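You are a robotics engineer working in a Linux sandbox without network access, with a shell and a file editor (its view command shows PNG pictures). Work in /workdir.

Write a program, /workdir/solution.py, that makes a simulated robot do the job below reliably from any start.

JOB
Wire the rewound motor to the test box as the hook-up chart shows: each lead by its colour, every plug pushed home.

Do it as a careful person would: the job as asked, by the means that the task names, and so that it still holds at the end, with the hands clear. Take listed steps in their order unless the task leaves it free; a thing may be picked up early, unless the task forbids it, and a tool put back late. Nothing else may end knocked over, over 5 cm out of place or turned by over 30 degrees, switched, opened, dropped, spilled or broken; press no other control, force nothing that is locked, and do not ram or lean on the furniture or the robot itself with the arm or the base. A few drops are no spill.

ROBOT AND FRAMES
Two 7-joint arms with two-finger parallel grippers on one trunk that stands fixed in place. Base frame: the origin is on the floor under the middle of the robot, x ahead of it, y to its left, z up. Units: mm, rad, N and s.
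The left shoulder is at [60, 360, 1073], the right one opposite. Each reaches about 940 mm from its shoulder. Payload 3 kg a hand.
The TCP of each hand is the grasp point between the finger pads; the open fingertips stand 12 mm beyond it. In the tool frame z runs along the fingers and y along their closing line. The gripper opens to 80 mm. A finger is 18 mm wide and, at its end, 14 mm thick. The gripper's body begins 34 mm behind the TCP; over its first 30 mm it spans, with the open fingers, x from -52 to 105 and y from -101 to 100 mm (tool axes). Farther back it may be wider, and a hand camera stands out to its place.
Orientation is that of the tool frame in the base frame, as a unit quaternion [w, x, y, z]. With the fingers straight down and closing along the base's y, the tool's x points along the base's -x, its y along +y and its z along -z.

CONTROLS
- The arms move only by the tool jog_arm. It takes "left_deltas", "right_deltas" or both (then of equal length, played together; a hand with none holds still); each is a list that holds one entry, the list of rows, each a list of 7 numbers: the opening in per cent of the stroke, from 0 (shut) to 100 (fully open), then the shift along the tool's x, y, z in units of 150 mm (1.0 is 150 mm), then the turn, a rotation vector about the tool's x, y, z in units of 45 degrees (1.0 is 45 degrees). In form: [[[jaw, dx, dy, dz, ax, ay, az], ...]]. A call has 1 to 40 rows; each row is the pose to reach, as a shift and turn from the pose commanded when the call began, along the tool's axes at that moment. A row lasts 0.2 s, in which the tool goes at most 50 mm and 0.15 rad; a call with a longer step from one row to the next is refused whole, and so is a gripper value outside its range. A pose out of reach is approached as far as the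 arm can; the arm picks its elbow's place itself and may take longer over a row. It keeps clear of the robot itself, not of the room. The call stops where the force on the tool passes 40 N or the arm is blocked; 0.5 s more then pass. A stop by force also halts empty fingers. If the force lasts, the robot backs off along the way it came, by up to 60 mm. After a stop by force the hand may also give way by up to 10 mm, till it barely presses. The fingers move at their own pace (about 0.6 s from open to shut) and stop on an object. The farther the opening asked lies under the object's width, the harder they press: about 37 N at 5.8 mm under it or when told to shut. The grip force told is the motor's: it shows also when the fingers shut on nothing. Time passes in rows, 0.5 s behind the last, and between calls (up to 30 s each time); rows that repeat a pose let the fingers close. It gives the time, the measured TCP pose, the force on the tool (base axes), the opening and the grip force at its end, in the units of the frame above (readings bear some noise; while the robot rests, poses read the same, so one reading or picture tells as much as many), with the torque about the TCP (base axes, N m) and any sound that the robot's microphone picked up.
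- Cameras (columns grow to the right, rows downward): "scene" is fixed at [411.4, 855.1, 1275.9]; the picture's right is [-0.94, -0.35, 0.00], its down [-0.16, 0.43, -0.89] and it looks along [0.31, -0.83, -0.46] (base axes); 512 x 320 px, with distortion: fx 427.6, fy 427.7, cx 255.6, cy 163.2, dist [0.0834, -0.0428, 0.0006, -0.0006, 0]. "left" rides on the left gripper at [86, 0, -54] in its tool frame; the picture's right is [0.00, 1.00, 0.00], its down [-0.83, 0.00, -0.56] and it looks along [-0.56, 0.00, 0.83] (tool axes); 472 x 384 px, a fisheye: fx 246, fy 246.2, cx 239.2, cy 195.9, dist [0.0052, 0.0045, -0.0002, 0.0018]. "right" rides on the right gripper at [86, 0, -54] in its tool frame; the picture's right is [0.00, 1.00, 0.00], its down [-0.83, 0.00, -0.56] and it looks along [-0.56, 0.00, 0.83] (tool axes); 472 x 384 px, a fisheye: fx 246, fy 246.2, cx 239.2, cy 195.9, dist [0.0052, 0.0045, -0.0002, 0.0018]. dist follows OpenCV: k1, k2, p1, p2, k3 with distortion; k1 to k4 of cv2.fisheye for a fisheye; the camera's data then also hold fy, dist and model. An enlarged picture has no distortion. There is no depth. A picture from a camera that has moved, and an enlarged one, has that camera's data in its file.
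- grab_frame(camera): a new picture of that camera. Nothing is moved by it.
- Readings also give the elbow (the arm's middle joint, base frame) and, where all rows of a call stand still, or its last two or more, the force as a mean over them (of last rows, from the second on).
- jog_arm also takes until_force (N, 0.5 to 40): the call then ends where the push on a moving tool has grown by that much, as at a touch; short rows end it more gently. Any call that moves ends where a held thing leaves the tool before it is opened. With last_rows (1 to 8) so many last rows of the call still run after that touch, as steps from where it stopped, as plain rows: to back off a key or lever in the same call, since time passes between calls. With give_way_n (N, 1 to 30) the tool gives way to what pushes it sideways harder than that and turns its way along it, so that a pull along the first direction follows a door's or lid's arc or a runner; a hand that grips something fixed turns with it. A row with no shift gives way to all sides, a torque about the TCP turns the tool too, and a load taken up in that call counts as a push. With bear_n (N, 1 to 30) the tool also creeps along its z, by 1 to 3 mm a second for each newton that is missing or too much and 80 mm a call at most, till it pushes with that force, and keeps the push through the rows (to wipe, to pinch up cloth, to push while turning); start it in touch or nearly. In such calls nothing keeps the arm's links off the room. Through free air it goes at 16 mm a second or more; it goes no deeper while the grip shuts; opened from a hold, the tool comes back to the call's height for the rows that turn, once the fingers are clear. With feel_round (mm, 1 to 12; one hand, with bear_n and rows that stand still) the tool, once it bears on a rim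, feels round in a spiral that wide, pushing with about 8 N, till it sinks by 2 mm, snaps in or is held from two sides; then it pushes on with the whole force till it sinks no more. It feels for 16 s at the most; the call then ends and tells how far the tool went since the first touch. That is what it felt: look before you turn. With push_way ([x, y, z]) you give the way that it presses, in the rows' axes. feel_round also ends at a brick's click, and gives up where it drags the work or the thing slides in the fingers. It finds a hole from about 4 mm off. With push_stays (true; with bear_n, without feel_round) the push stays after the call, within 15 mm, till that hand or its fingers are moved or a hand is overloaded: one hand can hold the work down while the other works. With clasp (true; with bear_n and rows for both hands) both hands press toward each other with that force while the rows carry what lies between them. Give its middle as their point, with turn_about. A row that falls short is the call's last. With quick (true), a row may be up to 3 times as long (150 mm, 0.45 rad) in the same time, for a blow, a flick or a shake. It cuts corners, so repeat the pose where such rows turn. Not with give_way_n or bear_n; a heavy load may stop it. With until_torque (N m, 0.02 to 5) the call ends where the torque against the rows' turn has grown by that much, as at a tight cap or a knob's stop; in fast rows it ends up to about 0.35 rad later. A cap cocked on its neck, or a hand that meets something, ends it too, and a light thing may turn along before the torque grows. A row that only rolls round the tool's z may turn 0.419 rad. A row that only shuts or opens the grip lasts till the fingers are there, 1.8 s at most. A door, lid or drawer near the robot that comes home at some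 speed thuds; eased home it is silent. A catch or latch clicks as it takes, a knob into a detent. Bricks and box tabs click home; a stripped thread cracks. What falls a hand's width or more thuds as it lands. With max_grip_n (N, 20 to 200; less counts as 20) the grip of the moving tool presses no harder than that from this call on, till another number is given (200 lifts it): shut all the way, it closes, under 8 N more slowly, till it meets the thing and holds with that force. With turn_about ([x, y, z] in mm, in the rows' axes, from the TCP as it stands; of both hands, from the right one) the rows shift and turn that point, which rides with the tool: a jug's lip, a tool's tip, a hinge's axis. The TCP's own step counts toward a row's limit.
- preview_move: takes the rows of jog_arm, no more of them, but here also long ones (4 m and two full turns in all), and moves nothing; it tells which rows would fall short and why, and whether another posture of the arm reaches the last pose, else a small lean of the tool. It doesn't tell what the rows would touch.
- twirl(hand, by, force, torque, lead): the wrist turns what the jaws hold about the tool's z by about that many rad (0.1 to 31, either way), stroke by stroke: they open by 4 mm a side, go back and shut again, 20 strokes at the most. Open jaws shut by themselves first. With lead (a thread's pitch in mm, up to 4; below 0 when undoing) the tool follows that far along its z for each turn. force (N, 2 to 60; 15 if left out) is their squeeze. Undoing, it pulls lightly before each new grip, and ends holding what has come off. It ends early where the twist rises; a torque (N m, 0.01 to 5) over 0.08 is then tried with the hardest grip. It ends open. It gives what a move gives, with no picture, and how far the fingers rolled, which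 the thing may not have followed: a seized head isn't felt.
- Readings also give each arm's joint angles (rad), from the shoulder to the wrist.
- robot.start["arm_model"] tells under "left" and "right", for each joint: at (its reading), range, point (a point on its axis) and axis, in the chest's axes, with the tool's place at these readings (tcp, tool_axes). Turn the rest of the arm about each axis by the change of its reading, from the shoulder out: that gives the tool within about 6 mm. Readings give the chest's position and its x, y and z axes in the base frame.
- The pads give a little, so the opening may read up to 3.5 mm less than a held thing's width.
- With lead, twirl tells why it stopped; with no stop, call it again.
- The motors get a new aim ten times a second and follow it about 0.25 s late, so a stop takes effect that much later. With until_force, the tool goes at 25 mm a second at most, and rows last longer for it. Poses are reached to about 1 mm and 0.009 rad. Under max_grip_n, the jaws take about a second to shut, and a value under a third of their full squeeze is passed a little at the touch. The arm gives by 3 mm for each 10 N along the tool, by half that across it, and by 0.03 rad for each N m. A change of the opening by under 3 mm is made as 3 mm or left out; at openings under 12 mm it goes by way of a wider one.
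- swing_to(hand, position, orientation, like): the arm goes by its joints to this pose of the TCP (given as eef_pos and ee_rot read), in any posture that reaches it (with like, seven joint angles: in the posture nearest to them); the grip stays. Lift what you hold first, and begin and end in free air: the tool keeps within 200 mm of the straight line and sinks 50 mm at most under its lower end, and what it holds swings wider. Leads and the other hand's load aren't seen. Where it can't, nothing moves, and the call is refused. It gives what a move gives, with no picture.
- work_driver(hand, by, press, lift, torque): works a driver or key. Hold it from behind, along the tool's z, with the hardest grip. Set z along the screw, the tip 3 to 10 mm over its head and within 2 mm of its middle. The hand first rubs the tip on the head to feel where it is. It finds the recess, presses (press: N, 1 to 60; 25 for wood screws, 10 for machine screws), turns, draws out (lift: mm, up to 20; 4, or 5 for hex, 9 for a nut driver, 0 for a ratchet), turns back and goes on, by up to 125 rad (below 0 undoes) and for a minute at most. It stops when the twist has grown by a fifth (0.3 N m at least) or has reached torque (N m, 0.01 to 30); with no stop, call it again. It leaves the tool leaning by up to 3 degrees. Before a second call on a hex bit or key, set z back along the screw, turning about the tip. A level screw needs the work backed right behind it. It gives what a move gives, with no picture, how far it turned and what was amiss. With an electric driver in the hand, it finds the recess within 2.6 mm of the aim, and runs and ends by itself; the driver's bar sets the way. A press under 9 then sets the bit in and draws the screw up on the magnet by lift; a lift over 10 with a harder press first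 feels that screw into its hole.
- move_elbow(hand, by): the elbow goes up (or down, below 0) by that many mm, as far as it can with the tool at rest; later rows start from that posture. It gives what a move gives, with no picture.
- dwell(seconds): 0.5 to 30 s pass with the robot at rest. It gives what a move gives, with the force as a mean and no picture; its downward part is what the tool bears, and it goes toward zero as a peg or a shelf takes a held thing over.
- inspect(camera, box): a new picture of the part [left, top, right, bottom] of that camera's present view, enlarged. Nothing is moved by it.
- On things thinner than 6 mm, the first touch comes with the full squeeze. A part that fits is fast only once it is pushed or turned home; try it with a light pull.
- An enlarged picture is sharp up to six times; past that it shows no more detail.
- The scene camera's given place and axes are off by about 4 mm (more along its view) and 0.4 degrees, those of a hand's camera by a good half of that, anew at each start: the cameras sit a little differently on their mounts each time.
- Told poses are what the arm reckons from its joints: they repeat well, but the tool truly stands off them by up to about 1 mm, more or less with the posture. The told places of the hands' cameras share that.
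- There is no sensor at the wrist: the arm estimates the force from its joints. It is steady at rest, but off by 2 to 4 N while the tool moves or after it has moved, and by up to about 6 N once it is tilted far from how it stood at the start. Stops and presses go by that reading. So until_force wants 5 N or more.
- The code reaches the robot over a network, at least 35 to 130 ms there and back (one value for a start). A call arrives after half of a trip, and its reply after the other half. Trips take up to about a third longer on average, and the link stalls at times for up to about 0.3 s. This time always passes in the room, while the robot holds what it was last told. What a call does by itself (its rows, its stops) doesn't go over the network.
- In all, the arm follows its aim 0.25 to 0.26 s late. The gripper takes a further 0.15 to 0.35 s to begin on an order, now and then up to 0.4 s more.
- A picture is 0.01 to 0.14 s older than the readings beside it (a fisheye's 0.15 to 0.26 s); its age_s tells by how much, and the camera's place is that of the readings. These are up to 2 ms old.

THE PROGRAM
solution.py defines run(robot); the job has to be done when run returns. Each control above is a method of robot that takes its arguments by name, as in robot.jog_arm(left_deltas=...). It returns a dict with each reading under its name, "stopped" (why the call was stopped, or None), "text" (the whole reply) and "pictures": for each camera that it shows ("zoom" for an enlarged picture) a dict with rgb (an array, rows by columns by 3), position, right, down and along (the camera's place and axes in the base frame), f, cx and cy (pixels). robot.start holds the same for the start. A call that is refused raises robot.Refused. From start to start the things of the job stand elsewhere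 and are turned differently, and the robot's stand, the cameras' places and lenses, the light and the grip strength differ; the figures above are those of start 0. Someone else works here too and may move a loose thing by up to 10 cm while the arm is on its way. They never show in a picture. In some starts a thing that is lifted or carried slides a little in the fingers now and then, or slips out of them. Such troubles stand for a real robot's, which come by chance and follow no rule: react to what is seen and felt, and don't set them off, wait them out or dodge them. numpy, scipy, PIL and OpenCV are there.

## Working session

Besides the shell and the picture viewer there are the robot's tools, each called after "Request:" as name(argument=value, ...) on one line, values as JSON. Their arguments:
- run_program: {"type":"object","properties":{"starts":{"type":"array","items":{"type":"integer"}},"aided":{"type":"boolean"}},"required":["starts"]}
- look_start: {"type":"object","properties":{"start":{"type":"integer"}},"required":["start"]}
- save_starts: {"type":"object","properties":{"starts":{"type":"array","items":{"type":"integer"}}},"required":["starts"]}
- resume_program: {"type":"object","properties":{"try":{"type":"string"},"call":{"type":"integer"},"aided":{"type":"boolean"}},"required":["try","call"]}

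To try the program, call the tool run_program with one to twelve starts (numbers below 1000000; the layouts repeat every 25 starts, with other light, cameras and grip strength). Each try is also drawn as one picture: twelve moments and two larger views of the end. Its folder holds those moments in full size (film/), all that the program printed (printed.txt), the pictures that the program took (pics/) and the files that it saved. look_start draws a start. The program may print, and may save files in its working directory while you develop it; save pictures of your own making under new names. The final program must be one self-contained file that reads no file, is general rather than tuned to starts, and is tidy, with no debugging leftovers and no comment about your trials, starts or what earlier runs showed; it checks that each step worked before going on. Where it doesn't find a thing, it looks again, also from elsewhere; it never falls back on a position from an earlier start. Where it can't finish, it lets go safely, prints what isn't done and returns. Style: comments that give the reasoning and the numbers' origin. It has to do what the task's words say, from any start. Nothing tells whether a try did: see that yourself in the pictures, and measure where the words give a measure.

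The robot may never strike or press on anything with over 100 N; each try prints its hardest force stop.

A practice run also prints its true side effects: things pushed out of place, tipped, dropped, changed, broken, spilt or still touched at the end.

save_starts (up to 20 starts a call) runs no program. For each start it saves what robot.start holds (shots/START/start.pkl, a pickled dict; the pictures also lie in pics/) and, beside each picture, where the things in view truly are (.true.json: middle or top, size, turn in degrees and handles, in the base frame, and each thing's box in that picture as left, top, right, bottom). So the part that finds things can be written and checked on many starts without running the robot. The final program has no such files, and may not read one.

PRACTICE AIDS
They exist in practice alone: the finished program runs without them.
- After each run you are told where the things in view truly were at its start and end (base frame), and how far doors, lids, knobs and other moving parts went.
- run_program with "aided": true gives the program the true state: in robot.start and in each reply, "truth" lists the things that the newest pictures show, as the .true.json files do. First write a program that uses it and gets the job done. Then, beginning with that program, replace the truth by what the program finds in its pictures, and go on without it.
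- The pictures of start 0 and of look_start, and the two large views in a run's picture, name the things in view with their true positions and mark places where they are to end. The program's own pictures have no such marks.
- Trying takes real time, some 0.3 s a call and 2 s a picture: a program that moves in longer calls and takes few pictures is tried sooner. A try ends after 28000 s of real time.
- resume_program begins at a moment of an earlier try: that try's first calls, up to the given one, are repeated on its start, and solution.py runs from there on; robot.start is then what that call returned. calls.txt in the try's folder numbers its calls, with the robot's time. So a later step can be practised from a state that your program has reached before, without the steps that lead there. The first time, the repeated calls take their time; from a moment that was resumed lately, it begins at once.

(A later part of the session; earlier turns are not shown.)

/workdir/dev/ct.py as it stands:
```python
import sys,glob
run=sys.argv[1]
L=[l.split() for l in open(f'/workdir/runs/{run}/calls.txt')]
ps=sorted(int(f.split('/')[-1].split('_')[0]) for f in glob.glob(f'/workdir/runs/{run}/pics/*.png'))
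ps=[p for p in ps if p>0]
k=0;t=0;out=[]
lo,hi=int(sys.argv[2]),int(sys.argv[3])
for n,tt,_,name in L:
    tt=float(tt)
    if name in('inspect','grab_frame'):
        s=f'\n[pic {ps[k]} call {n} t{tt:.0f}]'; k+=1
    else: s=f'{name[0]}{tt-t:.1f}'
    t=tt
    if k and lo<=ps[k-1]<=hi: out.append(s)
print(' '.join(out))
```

View /workdir/dev/m2.png

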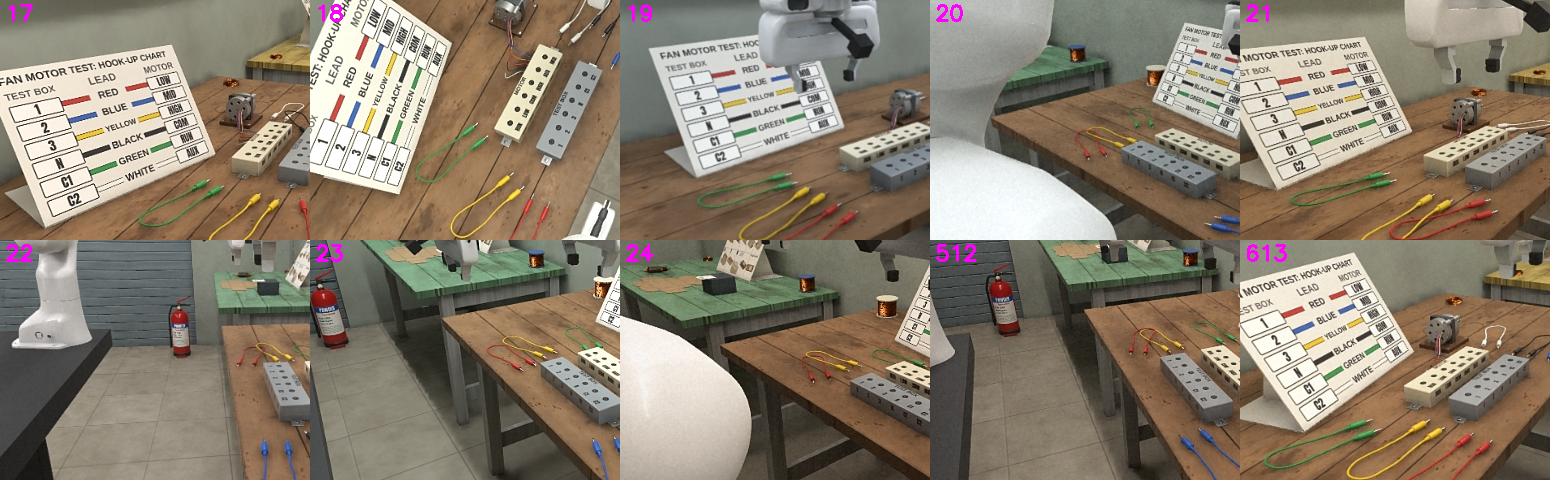

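```bash
cd /workdir/dev; python3 - <<'E'
import cv2,numpy as np
ims=[]
for s in (20,22,23,24,512):
    im=cv2.imread(f'/workdir/runs/082_start{s}/pics/000_scene.png')[10:230,210:512]
    im=cv2.resize(im,None,fx=1.6,fy=1.6,interpolation=cv2.INTER_CUBIC)
    cv2.putText(im,str(s),(5,20),0,0.7,(255,0,255),2); ims.append(im)
ims.append(ims[0]*0)
cv2.imwrite('m2.png',np.vstack([np.hstack(ims[:3]),np.hstack(ims[3:])]))
E
cat src/h_job.py
```

```text
# ---------------------------------------------------------------- the job

SCAN_BOX = (104, 0, 374, 270)       # the part of a hand's picture that its fingers leave free
# These follow from the lead's length, and from how its stiff cable arches.
HANG = 305.0                        # from the TCP that holds one plug to the tip of the other, as it hangs
SPAN = 340.0                        # a loose plug can lie no farther than this from its seated partner
SHEDDING = 470.0                    # lifted this high, a lead lets go of one that it was hooked into
LANDING = 350.0                     # from the motor's socket to where the hanging plug is to touch down
# How far from that socket it comes to lie, and the best way there (degrees from straight ahead), for the
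# middle sockets and those farther out. Beyond the box's end the cable arches wider; the last two ways part.
RESTING = ((228, 110), (168, 114), (150, 96))


class Job:
    def __init__(self, robot):
        self.hands = self.left, self.right = Hand(robot, "left"), Hand(robot, "right")
        self.failures = Trouble, robot.Refused
        self.bench = None
        self.columns = None         # by colour and row: the socket that the chart names
        self.last_seen = {}         # by colour: where a loose plug lay
        self.sides = {}             # by colour: on which side the second plug is to wait, 1 left or -1 right
        self.pluggings = {}         # by colour and row: how the plug was put in
        self.misses = []            # picks that failed: the plug's place and the tool's frame
        self.pushed = []            # colour and row, for each time that a plug was brought to its socket
        self.laid = []              # colour and place, for each time that a plug was laid down
        self.way_back = {}          # by hand: the step that puts down what it has taken

    # ------------------------------------------------------------ looking round

    def find_bench(self):
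        """Finds the boxes and the chart. Gives the words beside the sockets."""
        left, right = self.hands
        left.line((600, 330, 1010), DOWN, step=45)      # out of the other hand's way
        for x, y in ((660, -70), (700, -150), (620, 20)):
            right.line((x, y, 1020), DOWN, step=45, hold=1, jaw=80)
            view = right.look()
            origin, yaw, fit = find_sockets(view, 760)
            if fit > 0.7:
                break
        else:
            raise Trouble("the two socket boxes are not in sight")
        labels = read_labels(right.zoom(origin + SOCKETS @ turn(Z, yaw).T - 20 * X, 22), origin, yaw)
        # The picture gives the height to about 6 mm only; a touch beside the test box's sockets tells it exactly.
        right.line(origin - 22 * X + 45 * Z, jaw=0)
        right.line(right.aim - 21 * Z)
        touched = not right.line(right.aim - 28 * Z, step=2, until_force=6)
        top = right.p[2] - 13.6         # so far the shut fingertips stand beyond the TCP
        log("touch", top, "seen", origin)  #DBG
        right.line(right.aim + 60 * Z)
        if not touched or abs(top - origin[2]) > 9:
            raise Trouble("the test box is not where it seemed to be")
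        self.bench = left.bench = right.bench = view.bench = Bench(level(origin) + top * Z, yaw)
        self.park(right)
        left.line(self.bench.origin + (60, 200, 260), hold=1, step=45, jaw=80)
        self.bench.find_chart([view, left.look()])
        return labels

    def study_chart(self, labels):
        """Reads the chart from about 300 mm before its foot; if that leaves a doubt, from elsewhere."""
        for x, y in ((0, 0), (-50, 0), (-20, -100), (-20, 100), (-110, 0), (50, 0)):
            for view in self.scan(self.bench.chart_foot + (285 + x, y, 0), tilts=(-38,)):
                columns = read_chart(view, labels)
                if columns:
                    return columns
        raise Trouble("the chart could not be read")

    def survey(self):
        """Finds out what is to be done, and where the leads lie."""
        self.columns = self.study_chart(self.find_bench())
        print("The chart asks for " + "; ".join(
            f"{colour} from {self.socket_name(colour, TEST)} to {self.socket_name(colour, MOTOR)}" for colour in COLOURS)
            + " (counted from the left).")
        for side in (1, -1):
            views = self.scan(self.bench.origin + (70, side * 260, -BOX_HEIGHT))
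            for colour in set(COLOURS) - set(self.last_seen):
                plugs = [plug for plug in find_plugs(self.bench, views, colour) if plug.score > 0.72]
                log("survey", colour, plugs)  #DBG
                if plugs:
                    self.last_seen[colour] = np.mean([plug.middle for plug in plugs[:2]], 0)
        for colour, (_, col) in self.columns.items():
            # An outer lead is not to cross the others. A middle one has most room where it lies now.
            socket = self.bench.socket(MOTOR, col)
            self.sides[colour] = self.nearest_first(self.last_seen.get(colour, socket) if col in (2, 3) else socket)[0].sign

    def park(self, hand):
        hand.travel(np.array([480, hand.sign * 480, self.bench.table + 280]), DOWN, 200)

    def make_room(self, hand):
        """One hand works at a time; the other waits high up on its own side."""
        other = self.left if hand is self.right else self.right
        if other.sign * other.p[1] < 400 or other.p[2] < self.bench.table + 200:
            self.park(other)

    def nearest_first(self, point):
        return sorted(self.hands, key=lambda hand: -hand.sign * self.bench.local(point)[1])

    def scan(self, spot, tilts=(15, 0, -20)):
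        """Two pictures of the table round a spot, from 320 mm up and 90 mm apart: enough to tell heights by."""
        for tilt in tilts:      # the more the fingers point outward, the farther the camera sees
            R = turn(Y, tilt) @ DOWN
            # The middle of SCAN_BOX looks 23 degrees off the fingers' direction.
            eye = level(spot) + (self.bench.table + 320) * Z - 320 * np.tan(np.radians(23 - tilt)) * X
            for hand in self.nearest_first(spot):
                first, second = (eye - R @ CAMERA + way * (X + hand.sign * Y) for way in (32, -32))
                if hand.posture(second, R, spare=30) is not None and hand.posture(first, R, spare=20) is not None:
                    self.make_room(hand)
                    hand.travel(first, R, 200)
                    hand.line(jaw=80, hold=2)
                    views = [hand.look(SCAN_BOX)]
                    hand.line(second, hold=1)
                    views.append(hand.look(SCAN_BOX))
                    self.bench.note_leads(views)
                    return views
        return []

    def search(self, colour, find, sure):
        """Looks for a colour where it was last seen, then all over the table, till a find scores `sure`.

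        Gives the pictures with the clearest find, and all that was found in them.
        """
        bench = self.bench
        spots = [bench.origin + (x, y, -BOX_HEIGHT)
                 for x, y in ((60, 260), (60, -260), (30, 0), (180, 30), (60, 520), (60, -520))]
        if colour in self.last_seen:
            spots = [self.last_seen[colour]] + sorted(spots, key=lambda spot: norm(spot - self.last_seen[colour]))
        best, result = 0, ([], [])
        for spot in spots:
            if best < sure and self.within_reach_of_cable(colour, spot):
                views = self.scan(spot)
                found = find(bench, views, colour) if views else []
                found = [plug for plug in found if self.within_reach_of_cable(colour, plug.middle)]
                log("search", colour, spot, found)  #DBG
                if found and found[0].score > best:
                    best, result = found[0].score, (views, found)
                    self.last_seen[colour] = found[0].middle
        return result

    def within_reach_of_cable(self, colour, point):
        return all(norm(point - self.bench.socket(row, self.columns[colour][row])) < SPAN
                   for row in (TEST, MOTOR) if self.seated(colour, row))

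    def seated(self, colour, row):
        return self.bench.plugged[row, self.columns[colour][row]]

    def home(self, colour, row):
        return self.seated(colour, row) and self.pluggings[colour, row][0].home

    # ------------------------------------------------------------ planning

    def reaches(self, hand, plug, grip):
        """The posture in which the hand takes a plug so, if there is one and the way down to it is free."""
        p, R = grip.pose(plug, self.bench.floor(plug.middle))
        if all(fits(self.bench, p + rise * Z, R, grip.opening + 6, 4) for rise in (0, 25, 50)):
            if hand.posture(p + 90 * Z, R, roll=grip.roll) is not None:
                return hand.posture(p, R, roll=grip.roll)

    def choose_grip(self, hand, plugs, grips, views, clutter):
        """The plainest way for a hand to take one of the plugs: plug and grip, or None.

        Leads may cover the share `clutter` of the strip that a finger sweeps; a cable covers a fifth, a plug half.
        The costs are scaled so that a cable under a finger, a miss and 25 degrees of skew each count about 1.
        """
        def cost(plug, grip):
            p, R = grip.pose(plug, self.bench.floor(plug.middle))
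            points = p + np.array([(x, side * y, FINGERTIP - 3) for x in (-8, -4, 0, 4, 8) for side in (-1, 1)
                                   for y in np.linspace(4, grip.opening / 2 + 15, 12)]) @ R.T
            off = norm(np.cross(points - plug.middle, plug.axis))
            # What covers a place in only one picture is a cable in the air.
            seen = [np.min([view.sample(view.likeness(colour), points) for view in views], 0)
                    * (colour != plug.colour or off > 12) for colour in COLOURS]
            covered = 2 * np.max(seen, 0)[off > 7].mean()
            # After a miss, another plug is preferred; else another turn of the hand, or a narrower opening.
            tried = sum(grip.opening / 20 + (norm(rotvec(R.T @ R_then)) < 0.1)
                        for at, R_then in self.misses if norm(at - plug.middle) < 12)
            doubt = 5 * (1 - plug.score) + 4 * abs(plug.axis[2])
            return grip.cost + 6 * covered + 1 - abs(R[2, 2]) + doubt + tried if covered < clutter else np.inf

        best, choice = np.inf, None
        for least, plug, grip in sorted(((cost(p, g), p, g) for p in plugs for g in grips), key=lambda option: option[0]):
            q = self.reaches(hand, plug, grip) if least < best - 0.3 else None
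            if q is not None and least + 0.5 * hand.strain(q) < best:
                best, choice = least + 0.5 * hand.strain(q), (plug, grip)
        return choice

    def choose_hand(self, colour, row, grip):
        """The hand that is to plug in, if possible the one on the lead's side; and which way it leans as it does.

        That is toward the robot, and at the motor's box a little to the lead's side: with that twist its loop stands up.
        """
        col, side = self.columns[colour][row], self.sides[colour]
        for hand in self.hands[::side]:
            for yaw in ((19, 10, 0, 30, 40, -10, -19) if row == MOTOR else (0, 10, -10, 19, -19)):
                lean = heading(180 - side * yaw)
                R = upright(grip.axis, lean)
                p = self.bench.socket(row, col) + (grip.reach - 6) * Z + 9 * lean
                if fits(self.bench, p, R, 12, 0, (row, col)) and hand.posture(p, R, spare=25) is not None:
                    return hand, lean
        raise Trouble(f"no hand gets at {self.socket_name(colour, row)}")

    def staleness(self, colour, spots):
        """How often the lead was laid at about these spots before; that can't have served, or it would be done."""
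        return sum(norm(spots - spot) < 32 for lead, spot in self.laid if lead == colour)

    def resting_places(self, colour, trailed):
        """Places for a lead's second plug while its first is in the motor's socket; the best first."""
        bench, col, side = self.bench, self.columns[colour][MOTOR], self.sides[colour]
        nearest, liked = RESTING[int(abs(col - 2.5))]
        # The ways lie between the chart and the table's front edge. Put down by hand, the plug can lie farther out.
        spread = (np.arange(80, 121, 4.0), nearest) if trailed else (np.arange(80, 137, 4.0), range(max(nearest, 200), 290, 20))
        angles, distances = (values.ravel() for values in np.meshgrid(*spread))
        ways = heading(side * angles)
        spots = level(bench.socket(MOTOR, col)) + (bench.table + BODY_RADIUS) * Z + distances[:, None] * ways
        room = bench.free_room(spots[:, None] + ways[:, None] * np.arange(-30, LANDING - nearest, 15)[:, None], colour)
        # Room counts up to what the fingers need beside other leads, and the palm beside fixed things.
        worth = np.minimum(room[:, :5].min(1), 45) + 0.4 * trailed * np.minimum(room, 35).mean(1)
        worth += np.minimum(bench.clearance(spots), 70) - 40 * self.staleness(colour, spots)
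        worth -= (1.2 if trailed else 0.6) * np.abs(angles - liked) + 0.2 * distances
        axes = heading(side * (angles + 20 * trailed))      # the arching cable turns a trailed plug
        return [Plug(colour, spots[k], axes[k]) for k in np.argsort(-worth)]

    def open_places(self, colour, near):
        """Places for a plug of a lead that is loose at both ends, well away from the table's edge; roomy, near ones first."""
        bench = self.bench
        spots = (bench.origin + grid(-30, 151, -460, 461, BODY_RADIUS - BOX_HEIGHT, 30.0)).reshape(-1, 3)
        room = np.minimum(bench.free_room(spots, colour), bench.clearance(spots) - 20)
        order = np.argsort(0.05 * norm(spots - near) - np.minimum(room, 65) + 40 * self.staleness(colour, spots))
        return [Plug(colour, spots[k], heading(yaw)) for k in order if room[k] > 28 for yaw in (-90.0, 90.0, 0.0)]

    def hand_over_places(self, colour, giver):
        """Places on the test box, which both hands reach. A black or white plug would not show on its grey."""
        spots = self.bench.origin + np.array([(-4, giver.sign * y, BODY_RADIUS) for y in (0, 40, 80)])
        return [Plug(colour, spot, heading(-80.0 * giver.sign)) for spot in spots
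                if colour in HUES and not self.staleness(colour, spot)]

    def carrying_frame(self, hand, p):
        """How the hand carries a lead to p: with its fingers down, or pointing outward if it must reach far."""
        frames = [turn(Z, -0.8 * hand.sign * lean) @ turn(Y, -lean) @ DOWN for lean in (0, 15, 25, 35, 44)]
        return next((R for R in frames if hand.posture(p, R, spare=0) is not None), frames[-1])

    # ------------------------------------------------------------ picking and putting down

    def pick(self, hand, plug, grip, firmly=False):
        """Takes a loose plug. Gives its tip and axis in the tool frame."""
< truncated lines 246-265 >
... + 1:
                break
        if hand.p[2] > p[2] + (2.5 if firmly else 6):
            raise Trouble(f"something lies under the fingers beside the {plug.colour} plug")
        hand.grip(0)
        log("   gripped", hand.width, "z", hand.p[2] - p[2], hand.q)  #DBG
        if not (on_body(hand) if plug.probes is PLUG_PROBES else 1 < hand.width < 5):       # a cable is 4 mm thick
            hand.grip(grip.opening)
            raise Trouble(f"the fingers did not close on the {plug.colour} lead alone")
        self.way_back[hand] = partial(self.put_down, hand, plug, grip)
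        axis = unit(plug.axis @ hand.R * (1, 0, 1)) if grip.skew == 0 else grip.axis
        tip = ((plug.at(grip.reach) - hand.p) @ hand.R + grip.reach * axis) * (1, 0, 1)
        log("   prior", tip, axis)  #DBG
        return tip, axis

    def put_down(self, hand, place, grip):
        p, R = grip.pose(place, self.bench.floor(place.middle))
        # In the leaning grip the lead is loose at its other end, and can pass over the loops of the others.
        hand.travel(p + 20 * Z, R, LOOP_HEIGHT if grip.angle == LEANING.angle else 110, grip.roll)
        hand.line(p + 1.5 * Z, step=4, until_force=8)
        hand.grip(24)
        self.note_laid(place.colour, place.middle)

    def note_laid(self, colour, spot):
        self.last_seen[colour] = spot
        self.laid.append((colour, spot))

    def recover(self):
        """After a step that failed: what a hand holds goes back to the table, or else down where it is."""
        for hand in self.hands:
            if hand.holds() and hand in self.way_back:
                with suppress(*self.failures):
                    self.way_back[hand]()
            if hand.holds():
                hand.line(level(hand.aim) + (self.bench.table + 20) * Z, step=5, until_force=8)
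            if hand.jaw == 0:
                hand.grip(24)

    def gather(self, hand, colour):
        """Carries the held plug over the loose one, which would catch on other leads if it were dragged."""
        p = level(self.last_seen[colour]) + (self.bench.table + LOOP_HEIGHT) * Z
        hand.travel(p, self.carrying_frame(hand, p + (SHEDDING - LOOP_HEIGHT) * Z), 130)

    def trail(self, plugging, colour):
        """Carries the first plug to the motor's box so that the second comes to lie where it can be taken."""
        hand, bench, taker = plugging.hand, self.bench, self.choose_hand(colour, TEST, SQUARE)[0]
        places = self.resting_places(colour, trailed=True)
        place = next((place for place in places
                      if any(self.reaches(taker, place, grip) is not None for grip in SQUARE.variants(30)[::2])), places[0])
        way = unit(level(place.middle - plugging.socket))
        self.note_laid(colour, place.middle)
        hand.rise(bench.table + SHEDDING)
        # The cable leaves the hand on its far side, and hangs about 55 mm beyond the TCP; from a leaning hand, less low.
        landing = level(plugging.socket) + LANDING * way + (bench.table + HANG) * Z
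        R_high = self.carrying_frame(hand, landing - 55 * X + 30 * Z)
        landing += 55 * unit(level(R_high[:, 0])) - 35 * norm(level(R_high[:, 2])) * Z
        hand.travel(landing + 30 * Z, R_high, LOOP_HEIGHT)
        # Let down slowly, the swinging plug first touches at the middle of its swing, and stays there.
        # Then it is tipped over, and dragged the last way, which lines it up. The lower the hand
        # stays, the farther from the boxes the plug is left; so it passes in front of the seated plugs.
        R, before = plugging.attitude(), plugging.socket - 28 * X
        low = plugging.free_height(before + 170 * way, before + 14 * Z, R)
        end = level(before) + low * Z - R @ plugging.tip
        log("   rest", place, "way", np.degrees(np.arctan2(way[1], way[0])), "lean", np.degrees(np.arccos(-R_high[2, 2])))  #DBG
        for p, R_there, step in ((landing - 30 * Z - 20 * way, R_high, 3), (end + 170 * way, R, 18), (end, R, 15)):
            if not hand.line(p, R_there, step):
                raise Trouble(f"the hand was stopped as it carried the {colour} lead")
        log("   trailed", hand.p - end, hand.q)  #DBG

    def draw_out(self, hand, colour, grip):
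        """Lifts a held lead and lays it straight beside the boxes; let down on the spot, it might slide off the table."""
        bench, out = self.bench, hand.sign * Y
        lanes = bench.origin + grid(-30, 121, 180, 571, BODY_RADIUS - BOX_HEIGHT, 15.0) * (1, hand.sign, 1)
        room = np.minimum(bench.free_room(lanes, colour), 45)
        # The hanging plug is dragged the first 60 mm of its lane, and will be taken there.
        for lane in lanes[np.argsort(40 * self.staleness(colour, lanes[:, 4]) - room.mean(1) - room[:, 2:7].min(1))]:
            end, R = grip.pose(Plug(colour, lane[-1], out), bench.table)
            landing = lane[0] + 55 * out + HANG * Z
            if all(hand.posture(p, R) is not None for p in (landing + 30 * Z, end)):
                break
        log("   draw out", lane[4])  #DBG
        self.gather(hand, colour)
        hand.travel(landing + 30 * Z, R, HANG + 60)
        if hand.line(landing - 30 * Z + 20 * out, step=3) and hand.line(end + 50 * (Z - out), step=12):
            hand.line(end + 6 * Z, step=5, until_force=8)
            hand.grip(24)
        if hand.holds():
            raise Trouble(f"the hand was stopped as it carried the {colour} lead")
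        self.note_laid(colour, lane[4])

    # ------------------------------------------------------------ the steps for one lead

    def carry(self, plugging, colour):
        if plugging.row == TEST:
            R = plugging.attitude()
            plugging.hand.travel(plugging.socket + 70 * Z - 15 * X - R @ plugging.tip, R, 110)
        else:
            if plugging.last_pose:      # it has been in the socket already
                self.gather(plugging.hand, colour)
            self.trail(plugging, colour)

    def seat(self, plugging, colour):
        """Carries a held plug to its socket and pushes it home."""
        for anew in (True, False, True, False):     # carried anew, its own cable falls another way
            if anew:
                self.carry(plugging, colour)
            self.pushed.append((colour, plugging.row))
            if plugging.run(attempt=self.pushed.count(self.pushed[-1])):
                return
        raise Trouble("the plug did not go home")

    def plug_in(self, hand, plug, grip, row, lean):
        plugging = Plugging(hand, row, self.columns[plug.colour][row], lean, *self.pick(hand, plug, grip, firmly=True))
        # Should the plug have to be put down again, it is laid so that its cable runs straight.
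        if row == MOTOR:
            self.way_back[hand] = partial(self.draw_out, hand, plug.colour, LEANING)
        else:
            places = self.resting_places(plug.colour, trailed=False)
            place = next((place for place in places if self.reaches(hand, place, SQUARE) is not None), plug)
            self.way_back[hand] = partial(self.put_down, hand, place, SQUARE)
        self.pluggings[plug.colour, row] = plugging, self.way_back[hand]
        self.seat(plugging, plug.colour)

    def pull_out(self, colour, row):
        plugging, way_back = self.pluggings[colour, row]
        hand, self.way_back = plugging.hand, {}
        self.make_room(hand)
        plugging.undo()
        hand.rise(hand.aim[2] + plugging.depth() + 50)      # over the seated plugs
        # Another lead's loop may have been shut in behind the plug, so the hand leaves gently.
        if not hand.line(hand.aim + 130 * unit(level(self.last_seen[colour] - hand.p)), step=5, until_force=12):
            raise Trouble("a cable is caught between the fingers")
        self.way_back[hand] = way_back
        return plugging

    def fetch_by_cable(self, colour):
        """Neither plug can be taken: the lead is lifted by its cable and drawn out."""
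        views, stretches = self.search(colour, find_cable, 0.4)
        stretches += [Plug(colour, s.middle, -s.axis, s.score, s.probes) for s in stretches]
        for hand in self.nearest_first(stretches[0].middle) if stretches else ():
            choice = self.choose_grip(hand, stretches, CABLE_GRIPS, views, 0.5)
            if choice:
                self.pick(hand, *choice)
                self.draw_out(hand, colour, SQUARE)
                return
        raise Lost("no part of it is in sight and within reach")

    def move(self, hand, plug, grip, taker, wanted):
        """Lays a plug where the `taker` can take it with the `wanted` grip; tells if there is such a place."""
        straight = Grip(grip.angle, grip.reach)
        if self.seated(plug.colour, MOTOR):
            places = self.resting_places(plug.colour, trailed=False)
        else:
            places = self.hand_over_places(plug.colour, hand) * (hand is not taker) + self.open_places(plug.colour, plug.middle)
        for place in places:
            if self.reaches(taker, place, wanted) is not None and self.reaches(hand, place, straight) is not None:
                log("   move to", place)  #DBG
                self.pick(hand, plug, grip)
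                if place.middle[2] > self.bench.origin[2]:      # a lead hooked into this one would be dragged between the boxes
                    hand.rise(self.bench.table + SHEDDING)
                    hand.line(level(hand.aim) + (self.bench.table + HANG - 60) * Z, step=8)
                self.put_down(hand, place, straight)
                return True
        return False

    def make_handy(self, colour, plugs, views, taker, wanted):
        """None of the plugs can be taken as it lies: one is moved, or else the whole lead."""
        for hand in self.nearest_first(plugs[0].middle) if plugs else ():
            choice = self.choose_grip(hand, plugs, ANY_GRIPS, views, 0.35)
            if choice and self.move(hand, *choice, taker, wanted):
                return
        if self.seated(colour, MOTOR):      # the first plug comes out again, and the lead is trailed another way
            log("   lay again", colour)  #DBG
            self.seat(self.pull_out(colour, MOTOR), colour)
        else:
            self.fetch_by_cable(colour)

    def advance(self, colour, finish):
        """One step with a lead; tells if it is done.

        Without `finish`, it is done when it is in the motor's box and its other plug lies ready to be taken.
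        """
        if self.seated(colour, TEST) and not self.seated(colour, MOTOR):        # that end has come out: the lead is begun anew
            self.draw_out(self.pull_out(colour, TEST).hand, colour, SQUARE)
        for row in (TEST, MOTOR):
            if self.seated(colour, row) and not self.home(colour, row):         # it had to be left standing in its socket
                hand = self.pull_out(colour, row).hand
                self.way_back[hand]()
        if self.seated(colour, TEST):
            return True
        row, wanted = (TEST, SQUARE) if self.seated(colour, MOTOR) else (MOTOR, LEANING)
        log("=====", colour, row, finish)  #DBG
        hand, lean = self.choose_hand(colour, row, wanted)
        views, plugs = self.search(colour, find_plugs, 0.74)
        # Two plugs that lie against each other share their misses.
        missed = {plug: sum(norm(at - plug.middle) < 25 for at, _ in self.misses) for plug in plugs}
        choice = self.choose_grip(hand, [plug for plug in plugs if missed[plug] < 2], wanted.variants(30), views, 0.13)
        if choice and row == TEST and not finish:
            log("   ready", hand.side, choice)  #DBG
            return True
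        if choice:
            self.plug_in(hand, *choice, row, lean)
        else:
            self.make_handy(colour, [plug for plug in plugs if missed[plug] < 3], views, hand, wanted)
        self.misses.clear()     # the leads lie differently now
        return self.seated(colour, TEST)

    # ------------------------------------------------------------ the whole job

    def work_on(self, colour, finish):
        for _ in range(7):
            try:
                if self.advance(colour, finish):
                    return
            except self.failures as trouble:
                print(f"With the {colour} lead, {trouble}.")
                self.recover()
                if isinstance(trouble, Lost):
                    return

    def wire(self):
        """From the middle outward, so that the hand never passes a seated plug's cable on its way in.

        A finished lead falls into a loop toward the side that it came from, and would cover the motor's
        outer sockets. So the four outer leads go into the motor's box first, and are finished from the top down.
        """
        leads = sorted(COLOURS, key=lambda colour: abs(self.columns[colour][MOTOR] - 2.4))
        for group in (leads[:2], leads[2:]):
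            for colour in group:
                if not self.home(colour, MOTOR):
                    self.work_on(colour, finish=False)
            for colour in 2 * group[::-1]:      # a plug that lay against another is free at its second turn
                self.work_on(colour, finish=True)

    def check(self):
        """Tells if each socket still holds its plug. The look is aslant: from above, a black plug is like a bare collar."""
        bench = self.bench
        views = self.scan(bench.origin + (80, 0, -BOX_HEIGHT), tilts=(-12,))
        bare = np.array([[[emptiness(view, bench.socket(row, col)) for col in range(6)] for row in (TEST, MOTOR)]
                         for view in views])
        log("check", bare[0].ravel(), bare[1].ravel(), [hand.heard.count("pop") for hand in self.hands])  #DBG
        # A cable may hide a collar in one picture. But a plug pops as it comes out; if none did, both must agree.
        popped = any("pop" in hand.heard for hand in self.hands)
        bench.plugged &= (bare.max(0) if popped else bare.min(0)) < 0.7
        return not self.missing()

    def clear_hands(self):
        """Puts down what is still held, and takes both hands away."""
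        if self.bench is None:      # then they are still high up and empty
            return
        for step in (self.recover, lambda: self.park(self.left), lambda: self.park(self.right)):
            try:
                step()
            except self.failures as trouble:
                print(f"As the hands were cleared, {trouble}.")

    def socket_name(self, colour, row):
        return socket_name(row, self.columns[colour][row])

    def missing(self):
        return [f"the {colour} lead in {self.socket_name(colour, row)}" for colour in COLOURS for row in (TEST, MOTOR)
                if not self.home(colour, row)]

    def report(self):
        if not self.columns:
            print("Not done: no lead is plugged in, since the boxes and the chart were not made out.")
        else:
            print("Not done: " + ", ".join(self.missing()) + "." if self.missing() else "All twelve plugs have snapped home.")
```

View /workdir/dev/m2.png

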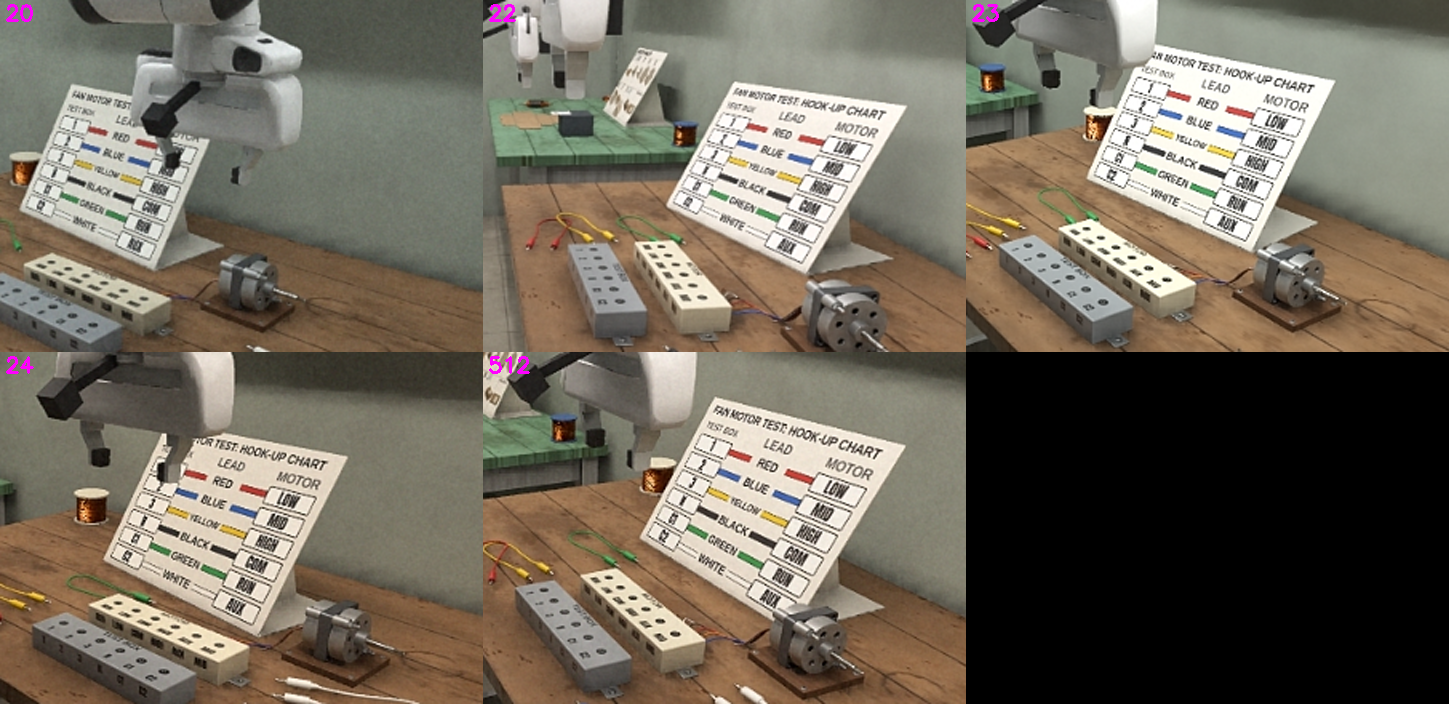

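```bash
cd /workdir/dev; python3 ct.py 082_start17 505 905 | cut -c1-220
```

```text
[pic 509 call 458 t837] j1.0 j1.6 j2.3 j6.1 s2.0 j1.6 
[pic 517 call 465 t852] j1.6 
[pic 519 call 467 t853] s2.5 j1.2 
[pic 522 call 470 t857] j1.6 
[pic 524 call 472 t859] s2.5 s1.4 s1.8 s2.0 j1.2 
[pic 530 call 478 t868] j1.5 
[pic 532 call 480 t869] s2.0 j1.2 
[pic 535 call 483 t873] j1.5 
[pic 537 call 485 t874] s2.4 s1.8 s1.4 s2.4 j1.9 
[pic 543 call 491 t884] j1.6 
[pic 545 call 493 t886] s2.6 j1.2 
[pic 548 call 496 t890] j1.6 
[pic 550 call 498 t892] s2.5 s2.0 s2.3 s1.9 j1.9 
[pic 557 call 504 t902] j1.6 
[pic 559 call 506 t904] s1.9 j1.2 
[pic 562 call 509 t907] j1.6 
[pic 564 call 511 t909] s2.9 s1.7 s2.6 s2.0 s1.8 s1.7 j1.6 
[pic 572 call 519 t923] j2.5 
[pic 574 call 521 t926] j1.1 j2.3 j1.2 j1.6 j6.0 j0.8 s1.7 s1.7 s1.9 s2.0 j0.8 j1.1 s2.1 s1.8 s1.7 s1.8 j1.2 j1.5 j1.6 j8.7 j1.8 s1.8 s1.8 s1.8 s1.8 s1.7 j2.0 
[pic 603 call 549 t981] j1.6 
[pic 605 call 551 t983] s3.7 s1.8 j1.6 
[pic 609 call 555 t990] j2.4 
[pic 612 call 557 t992] j1.2 j2.2 j1.6 j5.0 s2.1 j1.2 j1.6 j1.4 j8.7 j1.7 s1.7 s1.7 s1.6 j1.8 
[pic 627 call 572 t1026] j1.6 
[pic 629 call 574 t1028] s2.9 s1.8 s1.9 s1.8 s1.7 j1.9 
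[pic 636 call 581 t1040] j1.8 
[pic 638 call 583 t1042] j1.1 j2.0 j8.6 j1.2 s1.7 s1.9 s1.9 s1.9 s1.8 j1.6 
[pic 650 call 594 t1066] j1.6 
[pic 652 call 596 t1067] s2.9 s1.8 s1.9 s1.8 s1.9 j1.6 
[pic 659 call 603 t1079] j2.3 
[pic 661 call 605 t1082] j1.1 j2.1 j1.6 j6.1 s1.7 s1.9 s1.9 s2.2 j0.8 
[pic 672 call 615 t1101] j0.8 j0.8 
[pic 675 call 618 t1103] j1.0 j0.7 
[pic 678 call 621 t1105] j1.4 j1.4 
[pic 681 call 624 t1108] j1.4 j3.8 
[pic 684 call 627 t1113] j1.4 j2.6 j1.7 j1.6 j1.6 j4.8 j4.8 j1.3 
[pic 693 call 636 t1133] j1.0 j1.6 j2.4 j7.7 j0.8 s2.0 s1.7 s1.6 s2.9 j2.0 
[pic 704 call 647 t1156] j1.6 
[pic 706 call 649 t1158] s2.7 s1.8 s1.9 s1.8 s1.7 j1.6 
[pic 714 call 656 t1170] j2.5 
[pic 716 call 658 t1172] j1.1 j2.2 j1.6 j6.1 s1.8 s1.7 s1.9 s1.9 j0.8 
[pic 726 call 668 t1191] j0.8 j0.8 
[pic 729 call 671 t1193] j1.0 j0.8 
[pic 732 call 674 t1195] j1.4 j1.4 
[pic 735 call 677 t1198] j1.6 j3.6 
[pic 738 call 680 t1203] j1.3 j2.7 j1.8 j1.6 j1.6 j4.7 j4.8 j1.4 
[pic 748 call 689 t1223] j1.0 j1.7 j2.3 j7.7 j0.8 s2.0 s1.7 s2.0 s1.3 s1.9 j2.2 
[pic 760 call 701 t1248] j1.6 
[pic 762 call 703 t1249] s2.7 j1.2 
[pic 765 call 706 t1253] j1.6 
[pic 767 call 708 t1255] s3.0 s1.4 s2.4 s2.6 j2.0 
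[pic 773 call 714 t1266] j1.6 
[pic 775 call 716 t1268] s3.1 j1.1 
[pic 778 call 719 t1272] j1.6 
[pic 780 call 721 t1274] s4.1 j1.2 
[pic 783 call 724 t1280] j1.6 
[pic 785 call 726 t1281] s3.4 s1.2 j2.0 s2.9 j1.9 j1.6 j3.4 j2.1 j1.6 j4.8 j4.7 j4.8 j4.8 j1.8 j1.5 j1.5 j1.9 j1.7 j2.4 j1.9 j2.6 j1.7 j1.4 j2.3 j2.2 j1.6 j3.1 j6.4 s1.9 j2.2 
[pic 818 call 757 t1358] j1.7 
[pic 820 call 759 t1360] s2.8 j1.2 
[pic 823 call 762 t1364] j1.6 
[pic 825 call 764 t1366] s2.8 j1.2 
[pic 828 call 767 t1370] j1.6 
[pic 830 call 769 t1372] s2.3 s2.0 j1.3 
[pic 834 call 773 t1378] j1.5 
[pic 836 call 775 t1379] s2.9 j1.2 
[pic 839 call 778 t1383] j1.6 
[pic 841 call 780 t1385] s4.6 j1.2 
[pic 844 call 783 t1391] j1.6 
[pic 846 call 785 t1392] s2.9 j1.9 
[pic 849 call 788 t1397] j1.6 
[pic 851 call 790 t1399] s2.4 j1.2 
[pic 854 call 793 t1403] j1.6 
[pic 856 call 795 t1404] s2.3 j1.1 
[pic 859 call 798 t1408] j1.6 
[pic 861 call 800 t1410] s2.7 s1.2 s2.3 j1.2 
[pic 866 call 805 t1417] j1.6 
[pic 868 call 807 t1419] s2.6 s1.8 s1.8 s1.8 s1.7 j1.6 
[pic 876 call 814 t1430] j2.5 
[pic 878 call 816 t1433] j1.0 j2.2 j1.6 j5.3 s1.8 s1.7 s1.9 s2.1 j0.7 
[pic 888 call 826 t1451] j0.9 j0.7 
[pic 891 call 829 t1453] j1.0 j0.8 j0.8 
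[pic 895 call 833 t1456] j1.4 j1.3 
[pic 898 call 836 t1458] j1.5 j3.0 
[pic 901 call 839 t1463] j1.3 j2.6 j1.7 j1.6 j1.6 j4.8 j4.8 j1.4
```

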